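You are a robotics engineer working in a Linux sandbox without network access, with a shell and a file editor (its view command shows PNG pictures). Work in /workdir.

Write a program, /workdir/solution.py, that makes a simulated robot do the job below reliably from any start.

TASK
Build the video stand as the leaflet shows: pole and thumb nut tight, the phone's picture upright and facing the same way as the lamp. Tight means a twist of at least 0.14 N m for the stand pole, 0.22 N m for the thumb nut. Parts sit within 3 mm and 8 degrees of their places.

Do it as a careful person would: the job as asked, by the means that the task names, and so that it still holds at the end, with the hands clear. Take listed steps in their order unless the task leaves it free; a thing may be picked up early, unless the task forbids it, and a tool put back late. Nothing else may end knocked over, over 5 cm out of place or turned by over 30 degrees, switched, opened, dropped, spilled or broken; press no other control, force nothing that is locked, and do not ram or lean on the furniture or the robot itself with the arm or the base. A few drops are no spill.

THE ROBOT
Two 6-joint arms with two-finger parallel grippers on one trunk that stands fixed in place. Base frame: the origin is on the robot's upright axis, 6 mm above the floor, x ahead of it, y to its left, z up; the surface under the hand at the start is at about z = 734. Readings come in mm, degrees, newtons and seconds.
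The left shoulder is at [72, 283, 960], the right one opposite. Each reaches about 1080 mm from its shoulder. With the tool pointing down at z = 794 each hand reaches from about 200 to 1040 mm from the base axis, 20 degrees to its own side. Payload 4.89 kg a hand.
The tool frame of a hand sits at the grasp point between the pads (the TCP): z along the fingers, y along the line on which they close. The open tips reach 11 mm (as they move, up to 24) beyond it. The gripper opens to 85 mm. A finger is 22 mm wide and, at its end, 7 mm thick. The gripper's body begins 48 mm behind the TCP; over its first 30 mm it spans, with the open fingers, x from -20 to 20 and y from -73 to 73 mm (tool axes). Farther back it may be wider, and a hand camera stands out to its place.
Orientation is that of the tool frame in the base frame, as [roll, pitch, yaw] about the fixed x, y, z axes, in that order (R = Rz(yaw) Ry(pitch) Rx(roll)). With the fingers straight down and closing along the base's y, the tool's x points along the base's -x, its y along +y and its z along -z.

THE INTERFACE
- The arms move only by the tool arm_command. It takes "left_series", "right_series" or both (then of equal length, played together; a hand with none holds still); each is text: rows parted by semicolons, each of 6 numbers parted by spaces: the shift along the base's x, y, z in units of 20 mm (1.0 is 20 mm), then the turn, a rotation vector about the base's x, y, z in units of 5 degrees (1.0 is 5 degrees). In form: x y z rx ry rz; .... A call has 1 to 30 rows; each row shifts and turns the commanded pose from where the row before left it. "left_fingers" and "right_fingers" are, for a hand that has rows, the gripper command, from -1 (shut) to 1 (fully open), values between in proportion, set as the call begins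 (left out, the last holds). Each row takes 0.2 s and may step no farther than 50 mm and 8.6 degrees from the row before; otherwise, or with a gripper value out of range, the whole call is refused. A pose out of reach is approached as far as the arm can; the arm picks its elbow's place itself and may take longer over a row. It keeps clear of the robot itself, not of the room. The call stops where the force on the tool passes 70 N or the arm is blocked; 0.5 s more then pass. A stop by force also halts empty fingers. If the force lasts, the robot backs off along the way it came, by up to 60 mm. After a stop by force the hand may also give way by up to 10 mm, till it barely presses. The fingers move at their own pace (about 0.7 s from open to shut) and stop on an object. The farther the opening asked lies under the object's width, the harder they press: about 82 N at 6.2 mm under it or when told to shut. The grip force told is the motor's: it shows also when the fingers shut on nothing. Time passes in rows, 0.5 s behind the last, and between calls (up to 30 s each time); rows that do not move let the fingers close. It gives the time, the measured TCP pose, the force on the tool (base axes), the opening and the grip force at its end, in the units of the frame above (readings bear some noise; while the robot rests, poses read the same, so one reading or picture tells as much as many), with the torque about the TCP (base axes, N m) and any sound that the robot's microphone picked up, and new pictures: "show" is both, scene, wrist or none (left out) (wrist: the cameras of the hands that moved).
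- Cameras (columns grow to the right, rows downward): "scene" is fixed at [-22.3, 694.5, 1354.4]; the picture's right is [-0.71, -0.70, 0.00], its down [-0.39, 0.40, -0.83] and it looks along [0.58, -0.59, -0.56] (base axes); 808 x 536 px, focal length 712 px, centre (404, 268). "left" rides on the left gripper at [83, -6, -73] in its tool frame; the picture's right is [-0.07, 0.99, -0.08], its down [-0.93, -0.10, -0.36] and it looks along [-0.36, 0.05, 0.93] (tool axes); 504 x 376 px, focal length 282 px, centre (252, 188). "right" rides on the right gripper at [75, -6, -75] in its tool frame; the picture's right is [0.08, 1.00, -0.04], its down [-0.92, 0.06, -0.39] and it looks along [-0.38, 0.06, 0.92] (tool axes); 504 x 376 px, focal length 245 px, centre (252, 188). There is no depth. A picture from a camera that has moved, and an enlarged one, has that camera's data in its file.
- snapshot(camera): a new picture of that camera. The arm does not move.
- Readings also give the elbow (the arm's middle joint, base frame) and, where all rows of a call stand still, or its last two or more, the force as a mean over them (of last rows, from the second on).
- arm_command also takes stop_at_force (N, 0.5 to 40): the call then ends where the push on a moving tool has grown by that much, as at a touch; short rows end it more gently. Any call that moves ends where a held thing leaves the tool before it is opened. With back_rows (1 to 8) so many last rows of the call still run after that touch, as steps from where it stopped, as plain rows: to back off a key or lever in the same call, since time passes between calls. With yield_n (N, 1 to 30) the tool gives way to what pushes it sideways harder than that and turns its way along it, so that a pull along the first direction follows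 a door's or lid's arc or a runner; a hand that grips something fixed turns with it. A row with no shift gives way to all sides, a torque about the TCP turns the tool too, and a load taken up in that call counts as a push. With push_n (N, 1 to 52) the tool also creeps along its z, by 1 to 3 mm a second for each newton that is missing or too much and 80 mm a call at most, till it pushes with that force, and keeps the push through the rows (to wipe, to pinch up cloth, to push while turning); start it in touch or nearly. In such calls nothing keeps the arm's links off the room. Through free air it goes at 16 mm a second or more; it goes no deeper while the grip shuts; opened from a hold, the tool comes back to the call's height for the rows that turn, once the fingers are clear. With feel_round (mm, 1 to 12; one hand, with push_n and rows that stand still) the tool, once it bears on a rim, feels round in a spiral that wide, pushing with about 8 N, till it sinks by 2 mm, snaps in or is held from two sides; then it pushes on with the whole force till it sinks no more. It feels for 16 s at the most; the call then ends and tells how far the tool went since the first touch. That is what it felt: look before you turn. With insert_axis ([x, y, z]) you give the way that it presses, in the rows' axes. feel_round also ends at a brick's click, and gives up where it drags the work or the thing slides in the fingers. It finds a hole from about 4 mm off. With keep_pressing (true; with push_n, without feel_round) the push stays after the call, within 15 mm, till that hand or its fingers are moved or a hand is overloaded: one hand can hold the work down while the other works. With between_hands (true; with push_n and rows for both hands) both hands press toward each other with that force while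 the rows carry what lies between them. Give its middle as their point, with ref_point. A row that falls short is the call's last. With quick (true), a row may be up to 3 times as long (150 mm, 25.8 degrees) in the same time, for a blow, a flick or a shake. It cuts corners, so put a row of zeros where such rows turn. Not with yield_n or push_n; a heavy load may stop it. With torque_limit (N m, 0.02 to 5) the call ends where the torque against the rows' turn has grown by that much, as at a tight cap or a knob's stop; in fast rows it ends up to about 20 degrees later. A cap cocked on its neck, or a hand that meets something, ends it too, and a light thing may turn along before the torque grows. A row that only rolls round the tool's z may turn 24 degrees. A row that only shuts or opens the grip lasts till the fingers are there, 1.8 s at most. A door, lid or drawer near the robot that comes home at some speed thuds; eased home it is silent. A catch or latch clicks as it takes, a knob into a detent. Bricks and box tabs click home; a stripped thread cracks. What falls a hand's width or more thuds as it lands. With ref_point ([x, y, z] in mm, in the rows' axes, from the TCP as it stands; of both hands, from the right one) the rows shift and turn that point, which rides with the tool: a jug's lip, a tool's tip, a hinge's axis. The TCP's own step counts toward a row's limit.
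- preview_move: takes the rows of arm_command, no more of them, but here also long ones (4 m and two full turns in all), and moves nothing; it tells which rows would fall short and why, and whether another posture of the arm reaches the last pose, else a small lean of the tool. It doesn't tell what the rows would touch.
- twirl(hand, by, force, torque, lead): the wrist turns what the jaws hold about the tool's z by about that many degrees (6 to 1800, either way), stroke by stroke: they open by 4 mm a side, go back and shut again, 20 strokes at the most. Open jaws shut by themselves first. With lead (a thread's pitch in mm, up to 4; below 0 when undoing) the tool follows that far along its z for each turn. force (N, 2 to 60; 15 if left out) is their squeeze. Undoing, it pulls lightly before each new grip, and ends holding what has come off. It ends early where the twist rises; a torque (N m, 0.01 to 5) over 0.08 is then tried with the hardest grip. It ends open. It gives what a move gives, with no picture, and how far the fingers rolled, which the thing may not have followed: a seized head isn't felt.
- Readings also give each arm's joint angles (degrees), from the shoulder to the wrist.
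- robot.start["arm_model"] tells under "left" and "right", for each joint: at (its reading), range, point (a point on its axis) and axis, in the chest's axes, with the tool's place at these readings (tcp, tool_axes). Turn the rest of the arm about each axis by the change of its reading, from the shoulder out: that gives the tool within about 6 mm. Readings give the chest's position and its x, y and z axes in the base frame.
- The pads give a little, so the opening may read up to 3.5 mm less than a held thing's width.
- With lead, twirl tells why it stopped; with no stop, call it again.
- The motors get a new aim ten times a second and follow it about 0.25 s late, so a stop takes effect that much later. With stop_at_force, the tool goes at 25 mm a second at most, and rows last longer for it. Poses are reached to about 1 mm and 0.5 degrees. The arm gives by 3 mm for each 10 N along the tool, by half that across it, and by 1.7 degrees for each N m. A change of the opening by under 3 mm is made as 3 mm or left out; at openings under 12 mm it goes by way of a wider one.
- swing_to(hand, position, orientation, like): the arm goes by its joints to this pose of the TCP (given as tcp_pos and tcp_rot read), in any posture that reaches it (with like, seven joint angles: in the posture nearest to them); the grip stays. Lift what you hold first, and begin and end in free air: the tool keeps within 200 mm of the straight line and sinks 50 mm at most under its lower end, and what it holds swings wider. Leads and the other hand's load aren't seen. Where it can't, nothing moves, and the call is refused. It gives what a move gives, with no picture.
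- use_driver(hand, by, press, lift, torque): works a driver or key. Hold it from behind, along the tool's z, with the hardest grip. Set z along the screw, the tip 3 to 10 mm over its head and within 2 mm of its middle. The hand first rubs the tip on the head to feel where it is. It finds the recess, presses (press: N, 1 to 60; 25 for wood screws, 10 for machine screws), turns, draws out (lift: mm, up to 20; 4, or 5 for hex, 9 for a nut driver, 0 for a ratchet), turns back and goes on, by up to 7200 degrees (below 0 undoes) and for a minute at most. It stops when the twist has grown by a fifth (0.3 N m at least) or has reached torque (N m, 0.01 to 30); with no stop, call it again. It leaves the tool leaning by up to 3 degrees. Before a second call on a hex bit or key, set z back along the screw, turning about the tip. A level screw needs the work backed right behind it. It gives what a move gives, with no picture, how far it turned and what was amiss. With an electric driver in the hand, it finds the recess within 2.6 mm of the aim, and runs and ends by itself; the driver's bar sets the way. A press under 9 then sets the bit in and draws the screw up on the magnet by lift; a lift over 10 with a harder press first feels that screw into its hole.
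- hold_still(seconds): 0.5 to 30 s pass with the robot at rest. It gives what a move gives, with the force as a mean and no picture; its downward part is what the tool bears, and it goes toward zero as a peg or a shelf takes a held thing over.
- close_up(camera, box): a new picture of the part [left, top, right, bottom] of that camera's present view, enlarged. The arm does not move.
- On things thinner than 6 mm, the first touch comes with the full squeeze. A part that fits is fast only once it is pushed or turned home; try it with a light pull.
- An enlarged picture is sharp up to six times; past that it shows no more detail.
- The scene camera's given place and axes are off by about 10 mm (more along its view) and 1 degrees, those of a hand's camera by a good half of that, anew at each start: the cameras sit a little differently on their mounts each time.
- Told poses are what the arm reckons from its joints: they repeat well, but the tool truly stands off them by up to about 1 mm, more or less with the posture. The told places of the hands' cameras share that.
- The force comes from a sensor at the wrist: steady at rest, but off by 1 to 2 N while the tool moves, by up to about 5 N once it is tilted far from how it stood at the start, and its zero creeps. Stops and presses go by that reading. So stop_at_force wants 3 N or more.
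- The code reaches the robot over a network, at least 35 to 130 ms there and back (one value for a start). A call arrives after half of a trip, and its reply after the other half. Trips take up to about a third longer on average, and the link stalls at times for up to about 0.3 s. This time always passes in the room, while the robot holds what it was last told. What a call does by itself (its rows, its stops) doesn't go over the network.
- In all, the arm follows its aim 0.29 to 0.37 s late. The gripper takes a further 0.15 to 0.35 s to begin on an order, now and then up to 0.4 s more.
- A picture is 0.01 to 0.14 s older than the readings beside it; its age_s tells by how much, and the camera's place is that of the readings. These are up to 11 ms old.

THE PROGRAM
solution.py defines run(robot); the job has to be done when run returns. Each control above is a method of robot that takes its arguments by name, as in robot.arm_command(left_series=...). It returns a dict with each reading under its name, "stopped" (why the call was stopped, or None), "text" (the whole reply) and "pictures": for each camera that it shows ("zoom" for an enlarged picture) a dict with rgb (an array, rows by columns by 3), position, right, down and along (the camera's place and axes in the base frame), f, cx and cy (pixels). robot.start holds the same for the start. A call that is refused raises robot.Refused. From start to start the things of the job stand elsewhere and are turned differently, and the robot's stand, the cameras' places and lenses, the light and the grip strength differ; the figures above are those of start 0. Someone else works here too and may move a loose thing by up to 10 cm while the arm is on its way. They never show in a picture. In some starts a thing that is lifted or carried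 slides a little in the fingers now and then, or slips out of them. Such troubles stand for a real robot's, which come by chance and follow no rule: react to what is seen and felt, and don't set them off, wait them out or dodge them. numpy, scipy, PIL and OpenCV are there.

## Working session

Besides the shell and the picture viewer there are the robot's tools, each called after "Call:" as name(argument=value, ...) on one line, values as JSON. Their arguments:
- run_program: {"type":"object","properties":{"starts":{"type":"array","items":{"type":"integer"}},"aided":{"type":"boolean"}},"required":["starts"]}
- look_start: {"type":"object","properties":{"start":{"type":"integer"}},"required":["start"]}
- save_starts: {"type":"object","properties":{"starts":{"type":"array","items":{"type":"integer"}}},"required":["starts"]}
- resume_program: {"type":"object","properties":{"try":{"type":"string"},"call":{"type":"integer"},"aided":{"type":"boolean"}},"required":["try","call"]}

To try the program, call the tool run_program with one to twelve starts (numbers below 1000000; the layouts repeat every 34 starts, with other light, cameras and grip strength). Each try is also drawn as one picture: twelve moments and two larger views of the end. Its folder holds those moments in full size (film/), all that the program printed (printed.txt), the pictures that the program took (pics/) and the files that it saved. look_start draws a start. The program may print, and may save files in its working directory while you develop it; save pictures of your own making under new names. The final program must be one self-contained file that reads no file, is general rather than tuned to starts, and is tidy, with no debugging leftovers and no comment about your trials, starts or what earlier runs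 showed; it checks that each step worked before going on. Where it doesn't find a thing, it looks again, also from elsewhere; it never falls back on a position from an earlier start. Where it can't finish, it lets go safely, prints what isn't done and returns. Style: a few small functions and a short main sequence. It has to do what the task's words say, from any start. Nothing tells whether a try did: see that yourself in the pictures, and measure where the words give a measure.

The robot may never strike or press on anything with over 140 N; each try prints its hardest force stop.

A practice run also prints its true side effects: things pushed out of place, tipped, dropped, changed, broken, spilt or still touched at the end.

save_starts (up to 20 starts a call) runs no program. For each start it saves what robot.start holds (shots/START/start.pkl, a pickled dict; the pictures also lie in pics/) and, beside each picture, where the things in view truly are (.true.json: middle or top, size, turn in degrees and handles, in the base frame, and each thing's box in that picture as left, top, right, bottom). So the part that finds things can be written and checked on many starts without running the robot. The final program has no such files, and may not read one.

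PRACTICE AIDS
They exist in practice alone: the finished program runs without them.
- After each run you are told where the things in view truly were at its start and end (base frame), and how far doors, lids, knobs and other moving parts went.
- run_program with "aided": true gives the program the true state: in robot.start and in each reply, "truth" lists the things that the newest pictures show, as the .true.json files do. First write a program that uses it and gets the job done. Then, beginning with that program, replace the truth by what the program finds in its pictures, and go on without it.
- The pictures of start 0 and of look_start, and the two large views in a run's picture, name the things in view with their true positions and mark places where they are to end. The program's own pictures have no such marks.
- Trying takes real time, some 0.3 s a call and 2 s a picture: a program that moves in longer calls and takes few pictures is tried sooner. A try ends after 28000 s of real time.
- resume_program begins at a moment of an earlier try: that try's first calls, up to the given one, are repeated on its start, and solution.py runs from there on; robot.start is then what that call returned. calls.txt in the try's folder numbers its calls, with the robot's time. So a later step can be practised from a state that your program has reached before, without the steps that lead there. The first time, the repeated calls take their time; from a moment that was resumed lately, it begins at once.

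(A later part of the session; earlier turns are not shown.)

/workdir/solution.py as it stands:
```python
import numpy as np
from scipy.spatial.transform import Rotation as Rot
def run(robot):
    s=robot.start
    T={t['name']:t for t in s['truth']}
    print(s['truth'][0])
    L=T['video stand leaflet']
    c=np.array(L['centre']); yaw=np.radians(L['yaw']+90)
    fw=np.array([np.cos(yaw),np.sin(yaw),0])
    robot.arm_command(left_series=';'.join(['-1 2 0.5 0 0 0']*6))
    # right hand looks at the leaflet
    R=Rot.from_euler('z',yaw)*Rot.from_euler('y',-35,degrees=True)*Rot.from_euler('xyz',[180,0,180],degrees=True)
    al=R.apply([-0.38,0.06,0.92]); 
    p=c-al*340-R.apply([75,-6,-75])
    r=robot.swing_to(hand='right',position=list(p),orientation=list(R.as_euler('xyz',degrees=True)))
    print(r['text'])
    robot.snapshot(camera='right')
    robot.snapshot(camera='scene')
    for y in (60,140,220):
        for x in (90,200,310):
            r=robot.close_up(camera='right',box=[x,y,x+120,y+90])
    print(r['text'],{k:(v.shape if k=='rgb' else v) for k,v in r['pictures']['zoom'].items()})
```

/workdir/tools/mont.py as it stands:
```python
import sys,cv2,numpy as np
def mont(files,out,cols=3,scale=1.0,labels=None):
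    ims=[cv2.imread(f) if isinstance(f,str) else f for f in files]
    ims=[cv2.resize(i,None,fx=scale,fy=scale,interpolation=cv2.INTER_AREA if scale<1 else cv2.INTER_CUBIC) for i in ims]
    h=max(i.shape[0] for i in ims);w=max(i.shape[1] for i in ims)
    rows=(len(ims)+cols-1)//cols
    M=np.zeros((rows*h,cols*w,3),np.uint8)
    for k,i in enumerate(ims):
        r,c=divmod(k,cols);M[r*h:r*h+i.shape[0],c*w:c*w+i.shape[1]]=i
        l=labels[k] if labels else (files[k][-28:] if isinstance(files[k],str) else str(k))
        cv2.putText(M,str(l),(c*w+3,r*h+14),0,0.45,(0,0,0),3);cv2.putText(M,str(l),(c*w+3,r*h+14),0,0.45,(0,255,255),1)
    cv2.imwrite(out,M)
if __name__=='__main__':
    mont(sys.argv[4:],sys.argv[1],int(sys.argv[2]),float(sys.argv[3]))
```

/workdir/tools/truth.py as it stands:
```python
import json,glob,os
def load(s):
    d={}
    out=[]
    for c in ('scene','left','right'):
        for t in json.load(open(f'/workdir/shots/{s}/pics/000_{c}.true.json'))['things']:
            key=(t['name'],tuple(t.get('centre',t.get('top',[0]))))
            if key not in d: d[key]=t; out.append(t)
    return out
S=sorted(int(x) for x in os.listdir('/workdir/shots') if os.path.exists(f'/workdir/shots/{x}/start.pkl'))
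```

View /workdir/view/a.png

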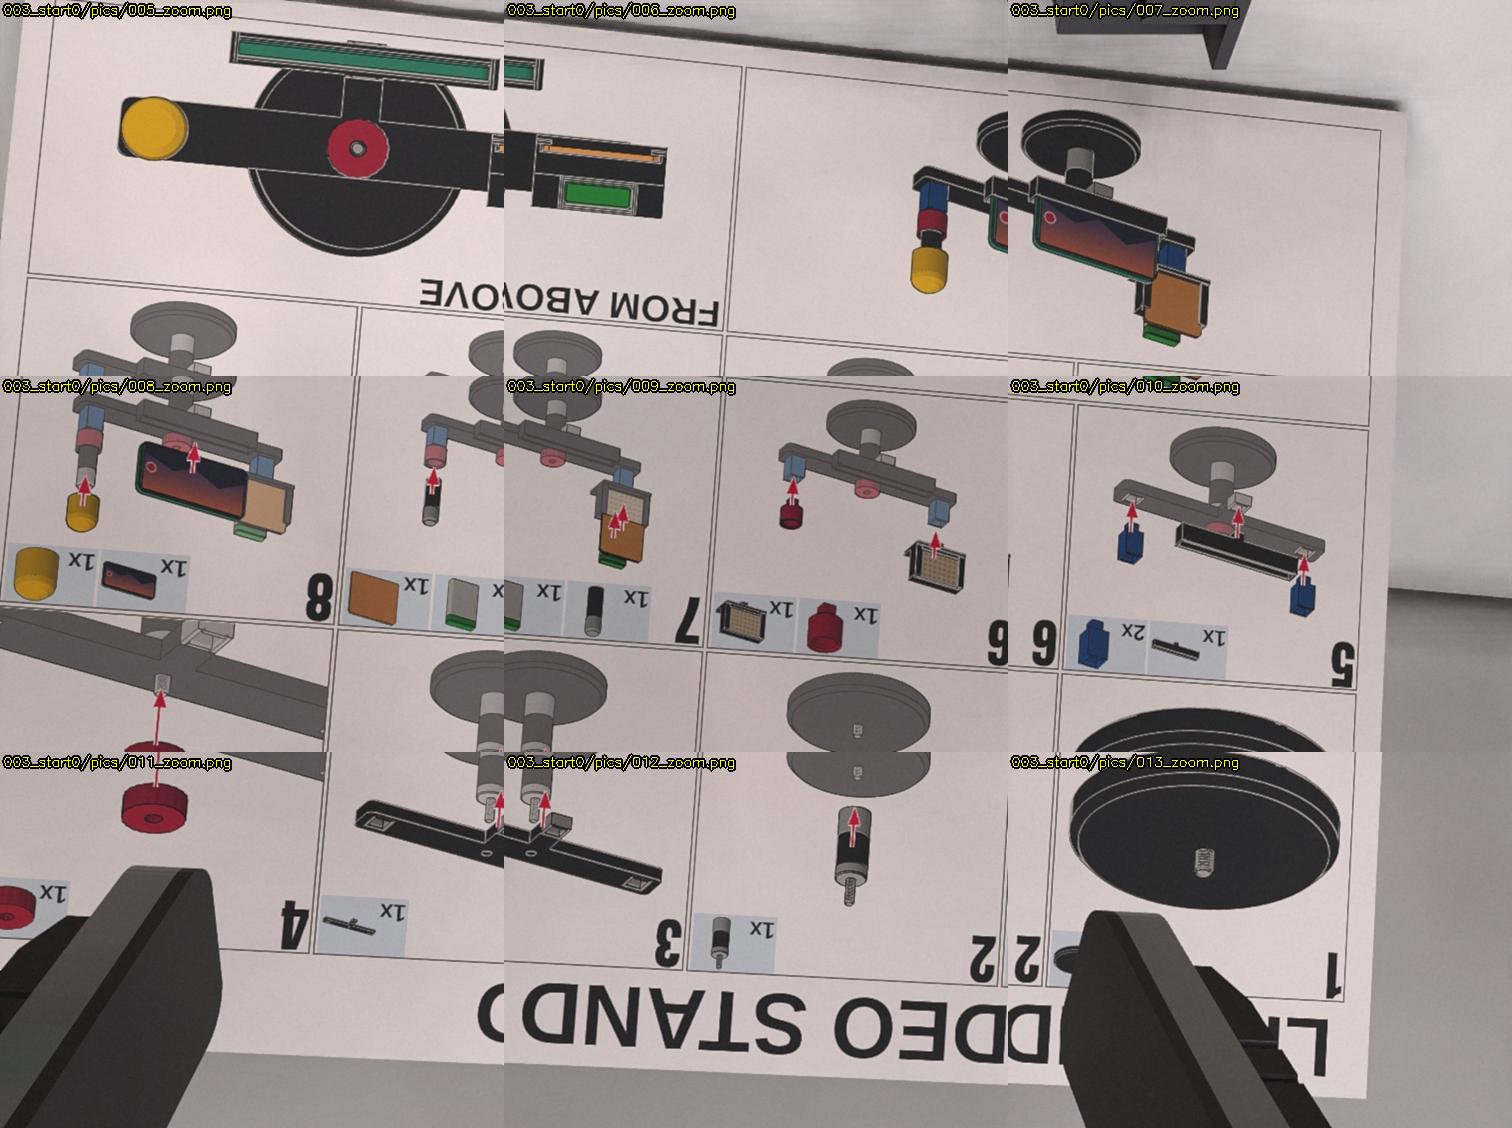

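```bash
cd /workdir/tools; python3 -c "
from truth import *
import pickle, numpy as np
from scipy.spatial.transform import Rotation as Rot
np.set_printoptions(precision=2,suppress=True,linewidth=200)
for s in S[:14]:
    st=pickle.load(open(f'/workdir/shots/{s}/start.pkl','rb'))
    o=[s]
    for h in ('left','right'):
        R=Rot.from_euler('xyz',st[h+'_tcp_rot'],degrees=True).as_matrix();p=np.array(st[h+'_tcp_pos']);c=st['pictures'][h]
        o+=[p.round(),(R.T@(c['position']-p)).round(),R.T@c['along'],round(c['f'])]
    c=st['pictures']['scene']
    print(*o,c['position'].round(),round(c['f']),st['chest position'])
for s in S:
    T={t['name']:t for t in load(s)}
    if 'beige work board' in T:
        b=T['beige work board'];a=np.radians(b['yaw']+90);R=np.array([[np.cos(a),np.sin(a)],[-np.sin(a),np.cos(a)]]);k=b['size'][0]/647
        print(s,b['centre'][:2],b['yaw'],b['foot_top_z'][0],round(k,3),*[(n[:7],(R@(np.array(T[n]['centre'][:2])-b['centre'][:2])/k).round().tolist(),T[n]['yaw']-b['yaw']) for n in ('stand foot','cross bar','demo phone','amber diffuser','video stand leaflet') if n in T]) if s<14 else 0
"; cd ..; python3 tools/mont.py view/a.png 3 0.8 shots/{5,6,7,8,9,10,11,12,13}/pics/000_scene.png
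```

```text
0 [ 586.  329. 1010.] [ 84.  -5. -73.] [-0.36  0.05  0.93] 282 [ 597. -168.  998.] [ 74.  -6. -74.] [-0.38  0.06  0.92] 245 [ -22.  694. 1354.] 712 [-0.1, 0.3, 960.0]
1 [ 545.  128. 1020.] [ 80.   5. -79.] [-0.38  0.04  0.93] 296 [ 495. -360. 1006.] [ 73.  -3. -75.] [-0.48  0.05  0.87] 283 [ 344.  -31. 1729.] 696 [-0.0, -0.0, 959.9]
2 [ 538.  251. 1066.] [ 78.   4. -75.] [-0.48 -0.01  0.88] 281 [ 608. -249. 1082.] [ 81.  -2. -76.] [-0.48 -0.06  0.87] 243 [  72.  757. 1459.] 624 [-0.0, 0.2, 960.1]
3 [ 533.  172. 1014.] [ 82.   4. -76.] [-0.36 -0.04  0.93] 237 [ 504. -244. 1074.] [ 76.  -6. -77.] [-0.37 -0.01  0.93] 272 [ 480.  139. 1768.] 608 [-0.0, -0.0, 960.1]
4 [ 517.  425. 1065.] [ 82.   1. -75.] [-0.41 -0.06  0.91] 271 [ 641.  -85. 1007.] [ 78.   1. -77.] [-0.42 -0.03  0.91] 244 [ 234. -568. 1349.] 644 [-0.1, -0.0, 960.0]
5 [ 623.  286. 1038.] [ 83.  -3. -70.] [-0.37  0.04  0.93] 259 [ 541. -283. 1080.] [ 80.   2. -79.] [-0.46  0.05  0.88] 277 [ 162.  916. 1618.] 736 [0.0, -0.1, 960.0]
6 [ 583.  157. 1016.] [ 83.   3. -74.] [-0.41  0.03  0.91] 258 [ 658. -360. 1060.] [ 85.   3. -78.] [-0.43  0.04  0.9 ] 274 [ 113.  660. 1370.] 668 [-0.2, -0.2, 960.0]
7 [528. 284. 992.] [ 81.  -5. -77.] [-0.39  0.04  0.92] 245 [ 538. -157. 1003.] [ 73.  -4. -73.] [-0.43 -0.03  0.9 ] 285 [ 319.   69. 1739.] 446 [-0.1, 0.2, 960.0]
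8 [664. 274. 995.] [ 79.   2. -78.] [-0.39  0.    0.92] 234 [ 614. -312. 1019.] [ 74.   6. -74.] [-0.37 -0.02  0.93] 292 [ 153. -244. 1715.] 674 [0.0, -0.0, 960.1]
9 [ 629.  330. 1076.] [ 80.  -2. -73.] [-0.46 -0.03  0.89] 288 [ 522. -204. 1060.] [ 77.  -1. -73.] [-0.42 -0.06  0.91] 255 [ 143.  679. 1397.] 728 [0.2, 0.1, 959.9]
10 [ 648.  289. 1093.] [ 78.   6. -74.] [-0.39  0.04  0.92] 234 [ 524. -300. 1054.] [ 77.  -4. -77.] [-0.38  0.04  0.92] 236 [ 211.  663. 1440.] 736 [-0.2, 0.1, 960.0]
11 [ 538.  159. 1076.] [ 84.   6. -79.] [-0.36  0.05  0.93] 294 [ 611. -253.  988.] [ 78.   0. -73.] [-0.38  0.03  0.92] 292 [ 160.  598. 1448.] 736 [-0.0, -0.0, 960.0]
12 [ 576.  353. 1028.] [ 78.   2. -79.] [-0.48  0.01  0.87] 246 [ 553. -238. 1072.] [ 84.   2. -79.] [-0.41 -0.01  0.91] 289 [ 271.   21. 1809.] 717 [-0.0, -0.0, 960.0]
13 [ 538.  252. 1012.] [ 77.   3. -74.] [-0.41  0.05  0.91] 238 [ 676. -278. 1011.] [ 80.  -5. -74.] [-0.39  0.03  0.92] 266 [ 140.  620. 1356.] 736 [0.1, -0.1, 960.1]
0 [480.0, 100.0] -82.0 734.0 1.0 ('stand f', [57.0, 10.0], 77.0) ('cross b', [-95.0, -22.0], 154.0) ('demo ph', [91.0, -227.0], 180.0) ('amber d', [-108.0, -164.0], 0.0) ('video s', [340.0, -35.0], 1.0)
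1 [483.0, -27.0] -105.0 736.0 0.98 ('stand f', [49.0, -9.0], 0.0) ('cross b', [-85.0, 1.0], 180.0) ('demo ph', [92.0, -227.0], 180.0) ('amber d', [-107.0, -164.0], 0.0) ('video s', [402.0, -34.0], 6.0)
2 [478.0, 10.0] -88.0 732.0 0.985 ('stand f', [30.0, 1.0], 16.0) ('cross b', [-87.0, 1.0], 180.0) ('demo ph', [92.0, -228.0], 180.0) ('amber d', [-109.0, -164.0], 0.0) ('video s', [300.0, 8.0], 3.0)
3 [648.0, -99.0] -84.0 742.0 1.017 ('stand f', [58.0, 13.0], 217.0) ('cross b', [-83.0, 22.0], 14.0) ('demo ph', [92.0, -229.0], 180.0) ('amber d', [-107.0, -165.0], 0.0)
4 [496.0, 98.0] -77.0 750.0 0.998 ('stand f', [58.0, -78.0], -46.0) ('cross b', [-69.0, 9.0], 174.0) ('demo ph', [94.0, -226.0], 180.0) ('amber d', [-106.0, -165.0], 0.0) ('video s', [335.0, -32.0], -9.0)
5 [516.0, 21.0] -77.0 745.0 1.014 ('stand f', [37.0, -24.0], 25.0) ('cross b', [-81.0, 22.0], 177.0) ('demo ph', [94.0, -226.0], 180.0) ('amber d', [-106.0, -165.0], 0.0) ('video s', [355.0, -28.0], -8.0)
6 [607.0, -28.0] -84.0 738.0 0.983 ('stand f', [31.0, 7.0], 18.0) ('cross b', [-85.0, -0.0], 180.0) ('demo ph', [95.0, -227.0], 180.0) ('amber d', [-105.0, -166.0], 0.0)
7 [502.0, 78.0] -77.0 735.0 0.957 ('stand f', [43.0, 43.0], 130.0) ('cross b', [-83.0, -15.0], -2.0) ('demo ph', [93.0, -229.0], 180.0) ('amber d', [-107.0, -165.0], 0.0) ('video s', [371.0, -6.0], 1.0)
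8 [430.0, -35.0] -88.0 732.0 1.017 ('stand f', [15.0, -53.0], -85.0) ('cross b', [-88.0, 0.0], 180.0) ('demo ph', [92.0, -228.0], 180.0) ('amber d', [-107.0, -165.0], 0.0) ('video s', [330.0, 24.0], 5.0)
9 [648.0, -40.0] -102.0 745.0 0.981 ('stand f', [24.0, 52.0], 268.0) ('cross b', [-79.0, -7.0], 170.0) ('demo ph', [92.0, -228.0], 180.0) ('amber d', [-120.0, -167.0], -1.0)
10 [472.0, -46.0] -98.0 740.0 0.96 ('stand f', [53.0, 26.0], 0.0) ('cross b', [-72.0, 14.0], 189.0) ('demo ph', [94.0, -228.0], 180.0) ('amber d', [-106.0, -165.0], 0.0) ('video s', [340.0, 10.0], -1.0)
11 [664.0, -10.0] -85.0 730.0 0.983 ('stand f', [24.0, 8.0], 261.0) ('cross b', [-87.0, 0.0], 180.0) ('demo ph', [95.0, -227.0], 180.0) ('amber d', [-105.0, -164.0], 0.0)
12 [555.0, 59.0] -91.0 743.0 0.983 ('stand f', [26.0, -1.0], 4.0) ('cross b', [-88.0, 1.0], 12.0) ('demo ph', [91.0, -228.0], 180.0) ('amber d', [-108.0, -165.0], 0.0)
13 [526.0, 5.0] -88.0 742.0 0.98 ('stand f', [31.0, -9.0], 16.0) ('cross b', [-96.0, -5.0], 172.0) ('demo ph', [93.0, -228.0], 180.0) ('amber d', [-106.0, -165.0], 0.0) ('video s', [337.0, -2.0], 2.0)
```

View /workdir/view/a.png

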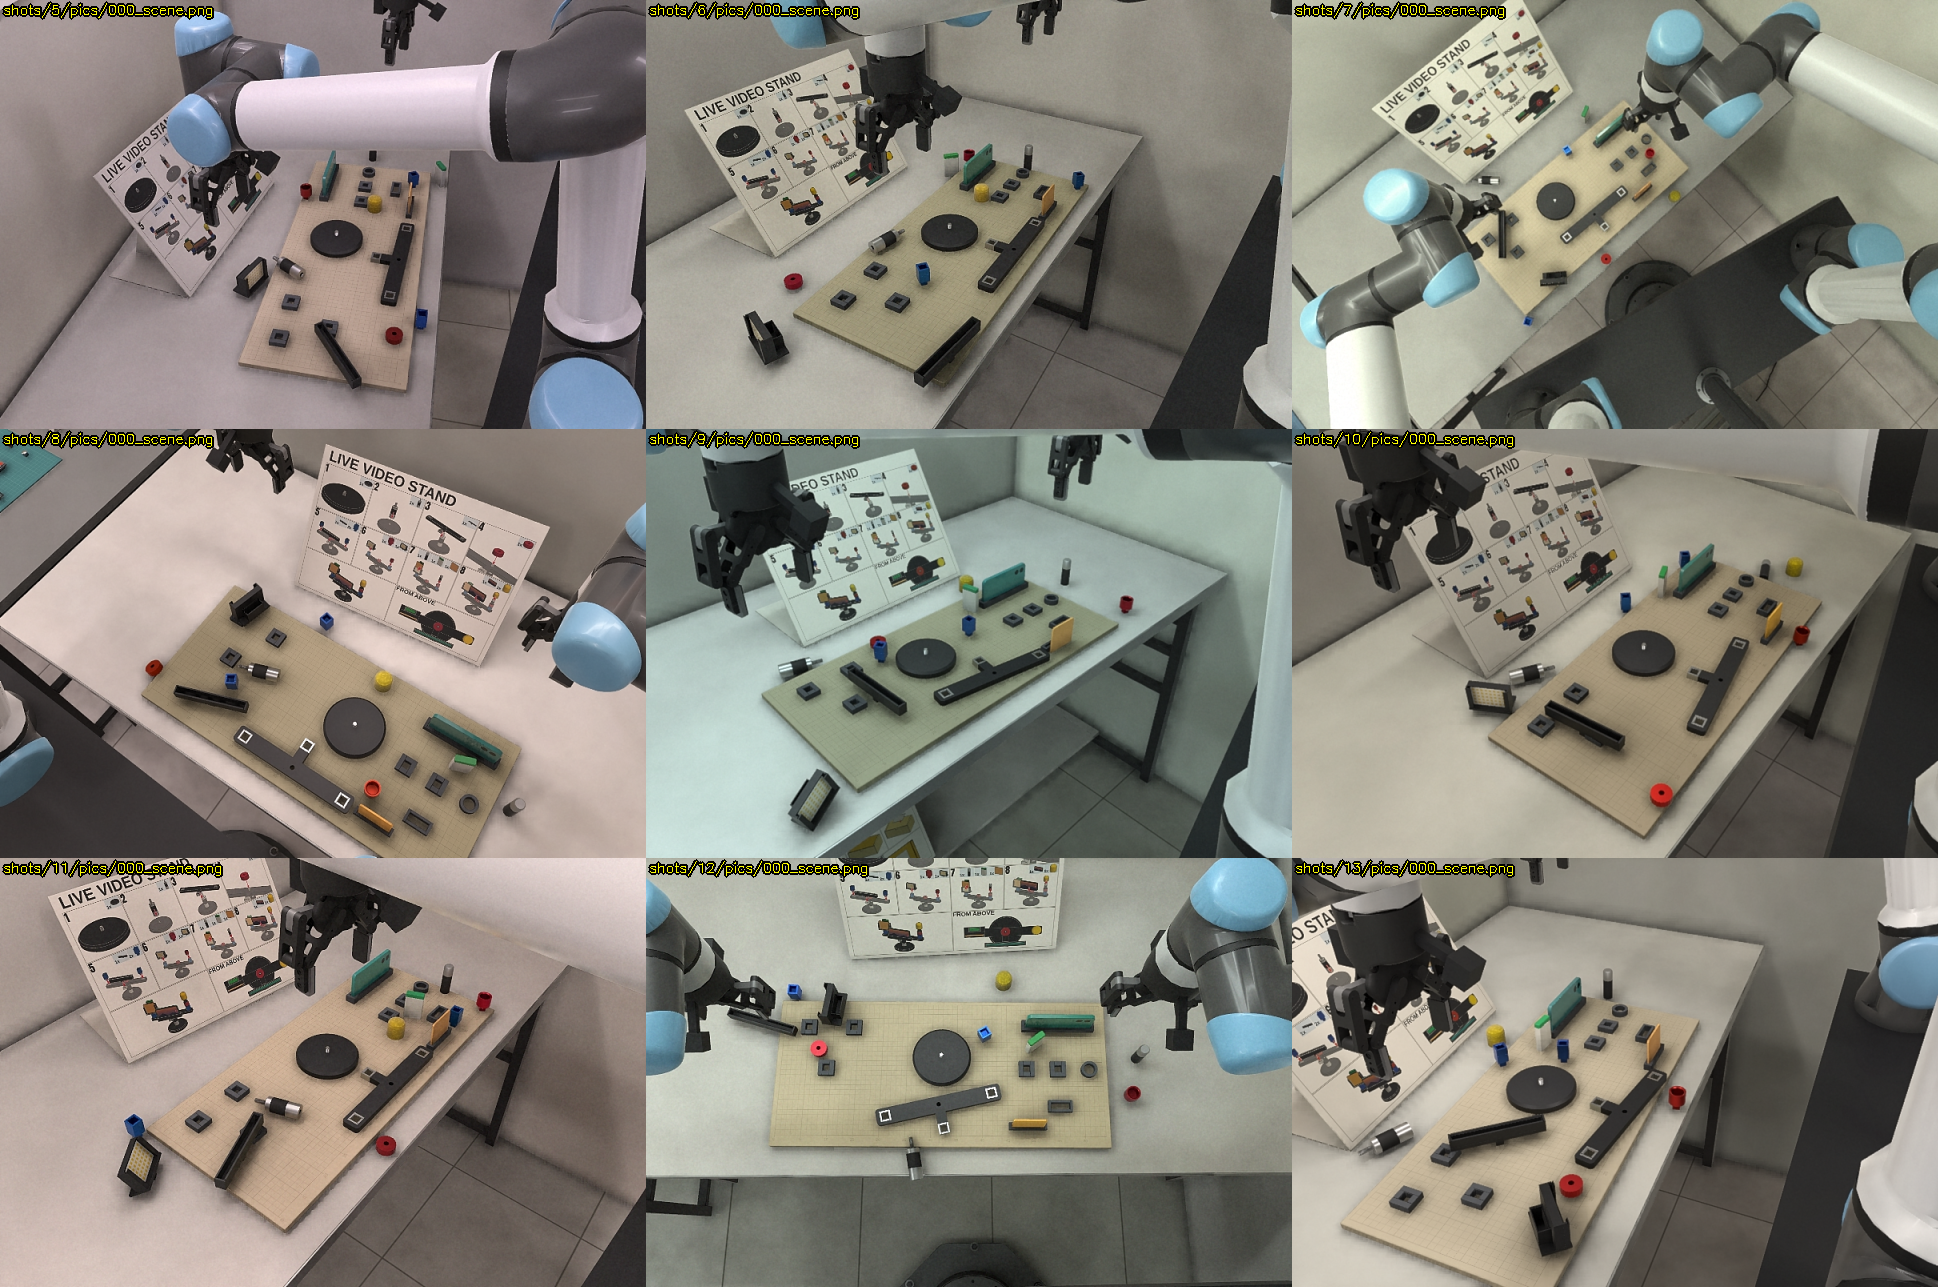

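```bash
cd /workdir; mkdir -p dev; cat > dev/base0.py <<'E'
import numpy as np, pickle, time, os
from scipy.spatial.transform import Rotation as Rot
def rot(axis,deg): return Rot.from_euler(axis,deg,degrees=True).as_matrix()
DOWN=np.diag([-1.,1,-1])
class Rig:
    def __init__(s,robot):
        s.robot=robot; s.r=robot.start; s.shots=[]; s.cam={}
        for h in ('left','right'):
            if h in s.r['pictures']: c=s.r['pictures'][h]
            else: c=robot.snapshot(camera=h)['pictures'][h]
            R,p=s.pose(h)
            s.cam[h]=(R.T@np.array([c['right'],c['down'],c['along']]).T,R.T@(c['position']-p),c['f'])
    def pose(s,h): return Rot.from_euler('xyz',s.r[h+'_tcp_rot'],degrees=True).as_matrix(),np.array(s.r[h+'_tcp_pos'],float)
    def move(s,h,R,p,step=45,fingers=None,**kw):
        R0,p0=s.pose(h); w=Rot.from_matrix(R@R0.T).as_rotvec(degrees=True); d=p-p0
        n=int(max(np.linalg.norm(d)/step,np.linalg.norm(w)/8))+1
        row=' '.join('%.5f'%v for v in np.r_[d/20,w/5]/n)
        if fingers is not None: kw[h+'_fingers']=fingers
        while n>0:
            s.r=s.robot.arm_command(**{h+'_series':';'.join([row]*min(n,30))},**kw); n-=30
            if s.r['stopped']: print('stopped',s.r['stopped']); break
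        return s.r
    def swing(s,h,R,p):
        s.r=s.robot.swing_to(hand=h,position=[float(x) for x in p],orientation=[float(x) for x in Rot.from_matrix(R).as_euler('xyz',degrees=True)])
    def goto(s,h,yaw,tilt,p):
        R0,p0=s.pose(h)
        y0=s.yaw.get(h,0); t0=s.tilt.get(h,0)
        n=int(max(np.linalg.norm(p-p0)/45,np.hypot(yaw-y0,tilt-t0)/8))+1
        rows=[];Rp=R0
        for i in range(1,n+1):
            R=rot('z',y0+(yaw-y0)*i/n)@rot('y',-(t0+(tilt-t0)*i/n))@DOWN
            rows.append(' '.join('%.5f'%v for v in np.r_[(p-p0)/n/20,Rot.from_matrix(R@Rp.T).as_rotvec(degrees=True)/5]));Rp=R
        for i in range(0,n,30):
            s.r=s.robot.arm_command(**{h+'_series':';'.join(rows[i:i+30])})
            if s.r['stopped']: print('stopped',s.r['stopped']); break
        s.yaw[h]=yaw;s.tilt[h]=tilt
    yaw={};tilt={}
    def view(s,h,target,yaw,tilt,dist):
        R=rot('z',yaw)@rot('y',-tilt)@DOWN; Rc,pc,f=s.cam[h]
        d=R@Rc@np.array([0,-0.1,1])
        s.goto(h,yaw,tilt,np.array(target)-d*dist-R@pc)
    def shot(s,h,tag,target=None,size=None):
        if target is None: r=s.robot.snapshot(camera=h); c=r['pictures'][h]
        else:
            if h=='scene':
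                c=s.robot.start['pictures']['scene']; q=np.array([c['right'],c['down'],c['along']])@(np.array(target)-c['position']);f=c['f'];W,H=808,536
            else:
                R,p=s.pose(h);Rc,pc,f=s.cam[h]; q=Rc.T@(R.T@(np.array(target)-p)-pc);W,H=504,376
            u=q[:2]/q[2]*f+[W/2,H/2]; hh=min(max(size/2/q[2]*f,H/12),H/2); ww=hh*W/H
            u=np.clip(u,[ww,hh],[W-ww,H-hh])
            r=s.robot.close_up(camera=h,box=[float(x) for x in (u[0]-ww,u[1]-hh,u[0]+ww,u[1]+hh)]); c=r['pictures']['zoom']
        c=dict(c); c['tag']=tag;c['hand']=h
        if h!='scene': c['tool']=s.pose(h)
        c['tools']={k:s.pose(k) for k in ('left','right')}
        s.shots.append(c); return r
    def save(s,**kw): pickle.dump(dict(shots=s.shots,**kw),open('shots.pkl','wb'))
E
cat dev/base0.py - > solution.py <<'E'
def run(robot):
    t0=time.time()
    g=Rig(robot); truth=robot.start['truth']
    print(os.getcwd(),os.cpu_count())
    T={t['name']:t for t in truth}
    B=np.array(T['beige work board']['centre'])
    for h,o,sg in (('left','right',1),('right','left',-1)):
        g.goto(o,0,0,np.array([420,-sg*600,1050]))
        for yaw,tilt,dy in ((0,0,0),(80,0,100),(150,0,0),(0,15,150),(-80,0,100),(-150,0,0),(0,-20,200)):
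            g.view(h,B+[0,sg*dy,0],yaw,tilt,400); r=g.shot(h,'wide')
        print(r['text'],r.keys(),time.time()-t0)
        names={'left':['video lamp','phone cradle','stand pole','thumb nut','stand foot','cross bar'],'right':['riser','microphone holder','microphone','windscreen','lamp battery','amber diffuser','demo phone']}[h]
        for yaw,tilt in ((0,-15),(0,25),(-sg*90,25),(-sg*150,10),(sg*90,20)):
            for n in names:
                c=np.array(T[n]['centre']); sz=max(T[n].get('size',[40]))*1.25
                g.view(h,c,yaw,tilt,300); g.shot(h,n,c,min(sz,200))
                print(n,yaw,tilt,g.r[h+'_joint angles'],round(time.time()-t0),g.r['t'])if n in('video lamp','riser') else 0
    g.save(truth=truth,start=robot.start)
E
```

```text
(no output)
```

Call:
run_program(starts=[8], aided=true)

```text
start 8: the program crashed; ended at 12 s after 10 calls; force stops 0; side effects: none; picture: runs/004_start8/film.png
truly, at the start (base frame, mm): stand foot middle [447.0, -88.0, 758.0], turned -173.0 degrees; cross bar middle [341.0, -38.0, 750.0], turned 92.0 degrees; riser middle [384.0, 149.0, 764.0], turned 34.0 degrees; riser middle [599.0, 81.0, 752.0], turned -13.0 degrees; phone cradle middle [335.0, 160.0, 760.0], turned 111.0 degrees; demo phone middle [532.0, -263.0, 776.0], turned 92.0 degrees; video lamp middle [532.0, 223.0, 774.0], turned 168.0 degrees; amber diffuser middle [327.0, -207.0, 773.0], turned -88.0 degrees; lamp battery middle [492.0, -282.0, 773.0], turned -69.0 degrees; microphone holder middle [366.0, -177.0, 762.0], turned -9.0 degrees; microphone middle [479.0, -390.0, 765.0], turned -14.0 degrees; windscreen middle [552.0, -84.0, 763.0]; stand pole middle [434.0, 126.0, 757.0], turned 20.0 degrees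; thumb nut middle [325.0, 303.0, 743.0], turned 111.0 degrees; video stand leaflet middle [765.0, 1.0, 865.0], turned -83.0 degrees; beige work board middle [430.0, -35.0, 745.0], turned -88.0 degrees
truly, at the end (base frame, mm): stand foot middle [447.0, -88.0, 758.0], turned -173.0 degrees; cross bar middle [341.0, -38.0, 750.0], turned 92.0 degrees; riser middle [384.0, 149.0, 764.0], turned 34.0 degrees; riser middle [599.0, 81.0, 752.0], turned -13.0 degrees; phone cradle middle [335.0, 160.0, 760.0], turned 111.0 degrees; demo phone middle [532.0, -263.0, 776.0], turned 92.0 degrees; video lamp middle [532.0, 223.0, 774.0], turned 168.0 degrees; amber diffuser middle [327.0, -207.0, 773.0], turned -88.0 degrees; lamp battery middle [492.0, -282.0, 773.0], turned -69.0 degrees; microphone holder middle [366.0, -177.0, 762.0], turned -9.0 degrees; microphone middle [479.0, -390.0, 765.0], turned -14.0 degrees; windscreen middle [552.0, -84.0, 763.0]; stand pole middle [434.0, 126.0, 757.0], turned 20.0 degrees; thumb nut middle [325.0, 303.0, 743.0], turned 111.0 degrees; beige work board middle [430.0, -35.0, 745.0], turned -88.0 degrees; video stand leaflet middle [765.0, 1.0, 865.0], turned -83.0 degrees
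/workdir/runs/004_start8 2
Traceback (most recent call last):
  File "solution.py", line 66, in run
    g.view(h,B+[0,sg*dy,0],yaw,tilt,400); r=g.shot(h,'wide')
    ~~~~~~^^^^^^^^^^^^^^^^^^^^^^^^^^^^^^
  File "solution.py", line 41, in view
    s.goto(h,yaw,tilt,np.array(target)-d*dist-R@pc)
    ~~~~~~^^^^^^^^^^^^^^^^^^^^^^^^^^^^^^^^^^^^^^^^^
  File "solution.py", line 34, in goto
    s.r=s.robot.arm_command(**{h+'_series':';'.join(rows[i:i+30])})
        ~~~~~~~~~~~~~~~~~~~^^^^^^^^^^^^^^^^^^^^^^^^^^^^^^^^^^^^^^^^
Refused: row 1 steps farther than a row can; nothing moved
```

```bash
cd /workdir; cat runs/004_start8/calls.txt; tail -n3 runs/004_start8/pics/00[79]_left.json; python3 - <<'E'
import pickle,numpy as np
np.set_printoptions(precision=2,suppress=True,linewidth=200)
st=pickle.load(open('shots/8/start.pkl','rb'))
for h in ('left','right'):
    m=st['arm_model'][h]; P=np.array(m['point']+[m['tcp']]); print(np.linalg.norm(np.diff(P,axis=0),axis=1), m['at'])
E
```

```text
1 2.4 s arm_command
2 5.1 s arm_command
3 5.3 s snapshot
4 8.2 s arm_command
5 8.3 s snapshot
6 10.7 s arm_command
7 10.8 s snapshot
8 11.8 s arm_command
9 11.9 s snapshot
{"position": [516.3, -94.9, 1129.7], "right": [-0.6017, -0.7983, -0.0276], "down": [-0.7422, 0.546, 0.3887], "along": [-0.2952, 0.2544, -0.921], "f": 234.4, "cx": 252.0, "cy": 188.0, "age_s": 0.112}[138.03   0.   444.73 392.04 127.03 141.36 142.1 ] [1.18, 18.6, 0.0, 90.12, 108.69, 90.02, 1.18]
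[138.04   0.   444.78 392.05 127.03 141.43 142.  ] [-2.63, 10.07, 0.0, 97.34, 107.31, 90.03, -2.68]
```

View /workdir/runs/004_start8/film.png

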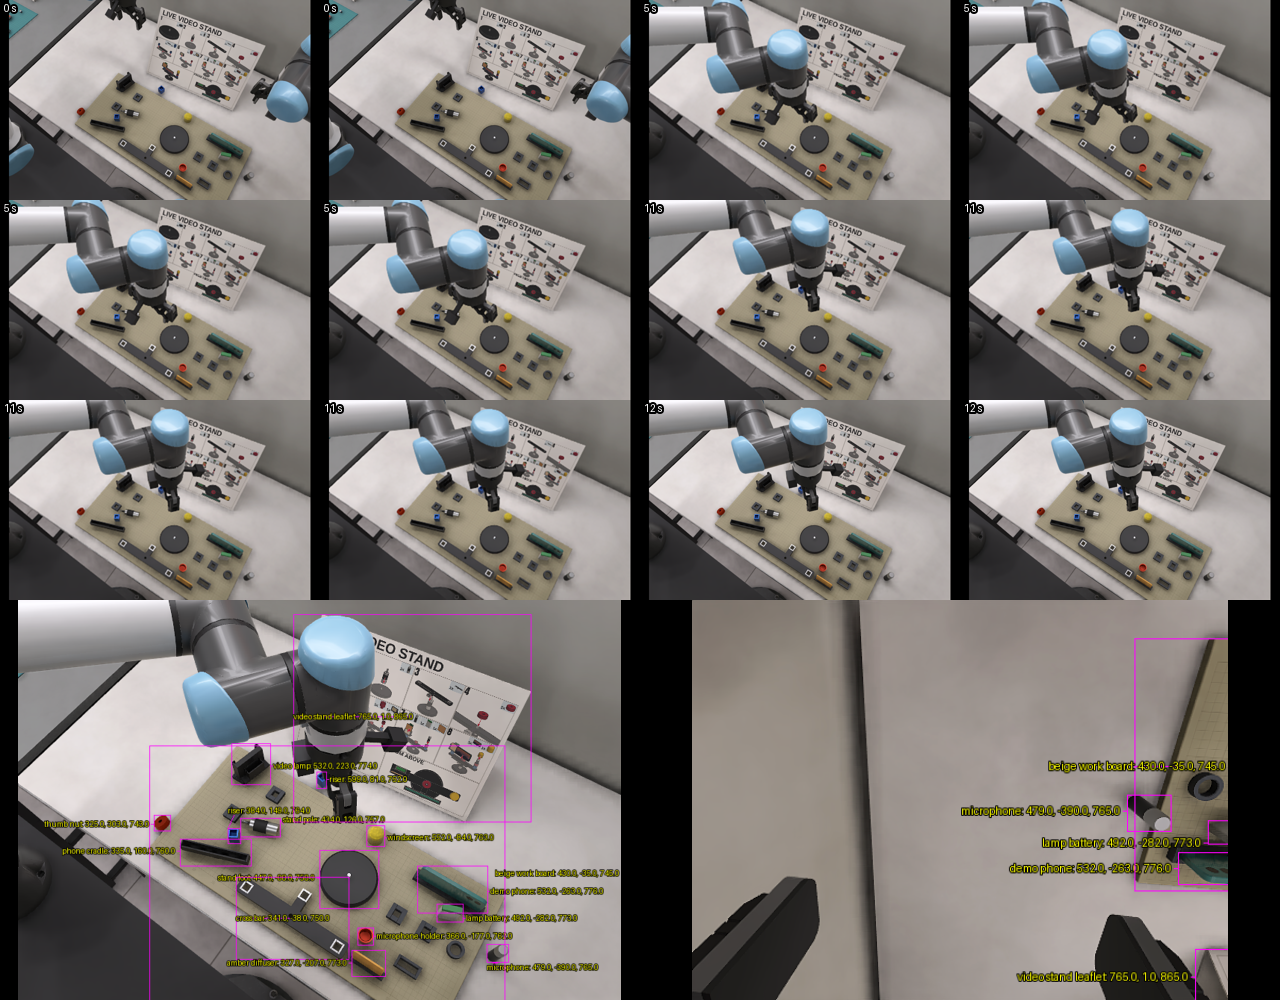

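```bash
cd /workdir; python3 - <<'E'
s=open('dev/base0.py').read()
a=s.index('    def goto'); b=s.index('    def shot')
s=s[:a]+'''    def fk(s,h,q):
        m=s.model[h]; R=np.eye(3); t=np.array([0,0,960.]); P=[];A=[]
        for pt,ax,d in zip(np.array(m['point']),np.array(m['axis']),np.radians(np.array(q)-m['at'])):
            P.append(R@pt+t);A.append(R@ax)
            Q=Rot.from_rotvec(ax*d).as_matrix(); t=t+R@(pt-Q@pt); R=R@Q
        return R@np.array(m['tool_axes']).T,R@m['tcp']+t,np.array(P),np.array(A)
    def ik(s,h,R,p):
        q=np.array(s.model[h]['at'],float)
        for i in range(60):
            R0,p0,P,A=s.fk(h,q); e=np.r_[p-p0,300*Rot.from_matrix(R@R0.T).as_rotvec()]
            if np.linalg.norm(e)<0.5:
                q[6]=(q[6]+180)%360-180
                lo,hi=np.array(s.model[h]['range']).T
                return q if np.all(((q>lo+6)&(q<hi-6))|(lo==hi)) else None
            J=np.r_[np.cross(A,p0-P).T,300*A.T]; d=np.degrees(np.linalg.solve(J.T@J+10*np.eye(7),J.T@e)); q+=d*min(1,20/np.abs(d).max())
    def goto(s,h,R,p,**kw):
        q=s.ik(h,R,p)
        if q is None: print('unreachable',p); return False
        R0,p0=s.pose(h); q0=np.array(s.r[h+'_joint angles'])
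        n=int(max(np.linalg.norm(p-p0)/45,np.degrees(Rot.from_matrix(R@R0.T).magnitude())/8))+1
        while True:
            Rs=Rot.from_matrix([R0]+[s.fk(h,q0+(q-q0)*i/n)[0] for i in range(1,n)]+[R]); w=(Rs[1:]*Rs[:-1].inv()).as_rotvec(degrees=True)
            if np.linalg.norm(w,axis=1).max()<8.4: break
            n+=1
        rows=[' '.join('%.5f'%v for v in np.r_[(p-p0)/n/20,x/5]) for x in w]
        for i in range(0,n,30):
            s.r=s.robot.arm_command(**{h+'_series':';'.join(rows[i:i+30])},**kw)
            if not s.r['text'].startswith('t:') or not s.r['text'].rstrip().endswith(']]'): print(s.r['text'])
        R1,p1=s.pose(h)
        s.err=np.r_[p1-p,Rot.from_matrix(R1@R.T).as_rotvec(degrees=True)].round(2)
        return True
    def view(s,h,target,yaw,tilt,dist):
        R=rot('z',yaw)@rot('y',-tilt)@DOWN; Rc,pc,f=s.cam[h]
        d=R@Rc@np.array([0,-0.1,1])
        return s.goto(h,R,np.array(target)-d*dist-R@pc)
'''+s[b:]
s=s.replace("s.shots=[];","s.shots=[]; s.model=robot.start.get('arm_model') or pickle.load(open('/workdir/shots/0/start.pkl','rb'))['arm_model'];")
open('dev/base0.py','w').write(s)
E
cat dev/base0.py - > solution.py <<'E'
def run(robot):
    t0=time.time()
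    g=Rig(robot); truth=robot.start['truth']
    T={t['name']:t for t in truth}
    B=np.array(T['beige work board']['centre'])
    for h,o,sg in (('left','right',1),('right','left',-1)):
        g.goto(o,DOWN,np.array([420,-sg*600,1050]))
        for yaw,tilt,dy in ((0,0,0),(80,0,100),(130,0,0),(0,15,150),(-80,0,100),(-130,0,0),(0,-20,200)):
            if g.view(h,B+[0,sg*dy,0],yaw,tilt,400): r=g.shot(h,'wide'); print(g.err)
        print(r['text'],r.keys(),time.time()-t0)
        names={'left':['video lamp','phone cradle','stand pole','thumb nut','stand foot','cross bar'],'right':['riser','microphone holder','microphone','windscreen','lamp battery','amber diffuser','demo phone']}[h]
        for yaw,tilt in ((0,-15),(0,25),(-sg*90,25),(-sg*150,5),(sg*90,20)):
            for n in names:
                c=np.array(T[n]['centre']); sz=max(T[n].get('size',[40]))*1.25
                if n=='riser': c=np.array([384,149,764])
                if g.view(h,c,yaw,tilt,300): g.shot(h,n,c,min(sz,200))
                print(n,yaw,tilt,g.r[h+'_joint angles'],round(time.time()-t0),g.r['t'],g.err)if n in('video lamp','riser') else 0
    g.save(truth=truth,start=robot.start)
E
```

```text
(no output)
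```

Call:
run_program(starts=[8], aided=true)

```text
start 8: the program ran to its end; ended at 202 s after 158 calls; force stops 0; side effects: none; picture: runs/005_start8/film.png
truly, at the start (base frame, mm): stand foot middle [447.0, -88.0, 758.0], turned -173.0 degrees; cross bar middle [341.0, -38.0, 750.0], turned 92.0 degrees; riser middle [384.0, 149.0, 764.0], turned 34.0 degrees; riser middle [599.0, 81.0, 752.0], turned -13.0 degrees; phone cradle middle [335.0, 160.0, 760.0], turned 111.0 degrees; demo phone middle [532.0, -263.0, 776.0], turned 92.0 degrees; video lamp middle [532.0, 223.0, 774.0], turned 168.0 degrees; amber diffuser middle [327.0, -207.0, 773.0], turned -88.0 degrees; lamp battery middle [492.0, -282.0, 773.0], turned -69.0 degrees; microphone holder middle [366.0, -177.0, 762.0], turned -9.0 degrees; microphone middle [479.0, -390.0, 765.0], turned -14.0 degrees; windscreen middle [552.0, -84.0, 763.0]; stand pole middle [434.0, 126.0, 757.0], turned 20.0 degrees; thumb nut middle [325.0, 303.0, 743.0], turned 111.0 degrees; video stand leaflet middle [765.0, 1.0, 865.0], turned -83.0 degrees; beige work board middle [430.0, -35.0, 745.0], turned -88.0 degrees
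truly, at the end (base frame, mm): stand foot middle [447.0, -88.0, 758.0], turned -173.0 degrees; cross bar middle [341.0, -38.0, 750.0], turned 92.0 degrees; riser middle [384.0, 149.0, 764.0], turned 34.0 degrees; riser middle [599.0, 81.0, 752.0], turned -13.0 degrees; phone cradle middle [335.0, 160.0, 760.0], turned 111.0 degrees; demo phone middle [532.0, -263.0, 776.0], turned 92.0 degrees; video lamp middle [532.0, 223.0, 774.0], turned 168.0 degrees; amber diffuser middle [327.0, -207.0, 773.0], turned -88.0 degrees; lamp battery middle [492.0, -282.0, 773.0], turned -69.0 degrees; microphone holder middle [366.0, -177.0, 762.0], turned -9.0 degrees; microphone middle [479.0, -390.0, 765.0], turned -14.0 degrees; windscreen middle [552.0, -84.0, 763.0]; stand pole middle [434.0, 126.0, 757.0], turned 20.0 degrees; thumb nut middle [325.0, 303.0, 743.0], turned 111.0 degrees; beige work board middle [430.0, -35.0, 745.0], turned -88.0 degrees; video stand leaflet middle [765.0, 1.0, 865.0], turned -83.0 degrees
[ 0.64 -0.27  0.07  0.2  -0.1   0.  ]
[ 0.21  0.33 -0.23 -0.41 -0.03  0.  ]
[-0.13 -0.1  -0.03  0.46  0.39 -0.1 ]
[ 0.83 -0.17 -0.08 -0.19  0.2  -0.15]
[ 0.35  0.02 -0.13  0.23 -0.16  0.2 ]
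[-0.17  0.35  0.27  0.06  0.08  0.  ]
[ 0.73  0.43  0.47  0.19 -0.   -0.17]
taken dict_keys(['stopped', 'text', 'taken', 'truth', 'pictures']) 14.970053911209106
video lamp 0 -15 [6.1, 17.8, 0.0, 91.0, 93.8, 88.2, 6.0] 16 26.0 [-0.07  0.3  -0.4  -0.19  0.1   0.15]
video lamp 0 25 [12.7, -13.0, 0.0, 139.8, 150.9, 95.4, 11.6] 24 37.7 [-0.88 -0.4   0.31  0.09  0.3   0.14]
unreachable [227.78111698 302.104      929.29159659]
video lamp -90 25 [-16.8, 1.5, 0.0, 117.8, 111.6, 66.3, -108.3] 30 48.0 [ 0.1   0.38 -0.49  0.2   0.09  0.06]
video lamp -150 5 [4.0, 8.4, 0.0, 104.1, 108.5, 86.9, -146.4] 38 60.0 [ 0.41  0.9  -0.21 -0.26 -0.15 -0.17]
video lamp 90 20 [24.4, 16.9, 0.0, 96.6, 104.6, 108.4, 116.1] 48 76.2 [ 0.5  -0.79  0.24  0.4   0.09  0.23]
[-0.06 -0.18 -0.72 -0.2   0.1   0.  ]
[ 0.22  0.    0.88  0.26 -0.25  0.2 ]
[-0.09 -0.21 -0.12 -0.21  0.09 -0.2 ]
[ 0.88 -0.08  0.38  0.1  -0.   -0.07]
[-1.41  0.37 -0.62  0.03 -0.2   0.1 ]
[ 0.77 -0.43  0.18 -0.15  0.13 -0.3 ]
[ 0.08  1.12 -0.92 -0.    0.1   0.3 ]
taken dict_keys(['stopped', 'text', 'taken', 'truth', 'pictures']) 69.81676173210144
riser 0 -15 [42.2, 32.4, 0.0, 70.9, 91.6, 80.1, 41.0] 71 115.5 [-0.6   0.12  0.06 -0.29  0.3   0.28]
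riser 0 25 [64.9, 19.2, 0.0, 102.7, 133.2, 112.7, 62.8] 82 131.1 [ 0.03  0.12 -0.92 -0.   -0.2  -0.2 ]
riser 90 25 [32.9, 7.4, 0.0, 118.9, 140.6, 69.3, -54.3] 92 149.2 [ 0.68 -0.17 -0.12 -0.   -0.09 -0.14]
riser 150 5 [44.3, 23.6, 0.0, 85.5, 107.4, 85.5, -105.6] 103 166.1 [-0.12  0.72  0.03 -0.36 -0.02 -0.17]
riser -90 20 [56.3, 46.6, 0.0, 48.2, 77.7, 101.0, 148.2] 117 188.0 [ 0.52  0.31 -0.8  -0.3   0.   -0.2 ]
```

```bash
cd /workdir; cat > tools/show.py <<'E'
import sys,pickle,cv2
sys.path.insert(0,'/workdir/tools')
from mont import mont
D=pickle.load(open(sys.argv[1]+'/shots.pkl','rb'))['shots']
sel=[(i,c) for t in sys.argv[4:] for i,c in enumerate(D) if c['tag']==t]
mont([c['rgb'][::-1,::-1,::-1].copy() for i,c in sel],sys.argv[2],int(sys.argv[3]),1.0,[f"{i} {c['tag']}" for i,c in sel])
E
python3 tools/show.py runs/005_start8 view/a.png 3 'video lamp' 'phone cradle'; python3 tools/show.py runs/005_start8 view/b.png 4 'stand pole' 'stand foot' 'cross bar'
```

```text
(no output)
```

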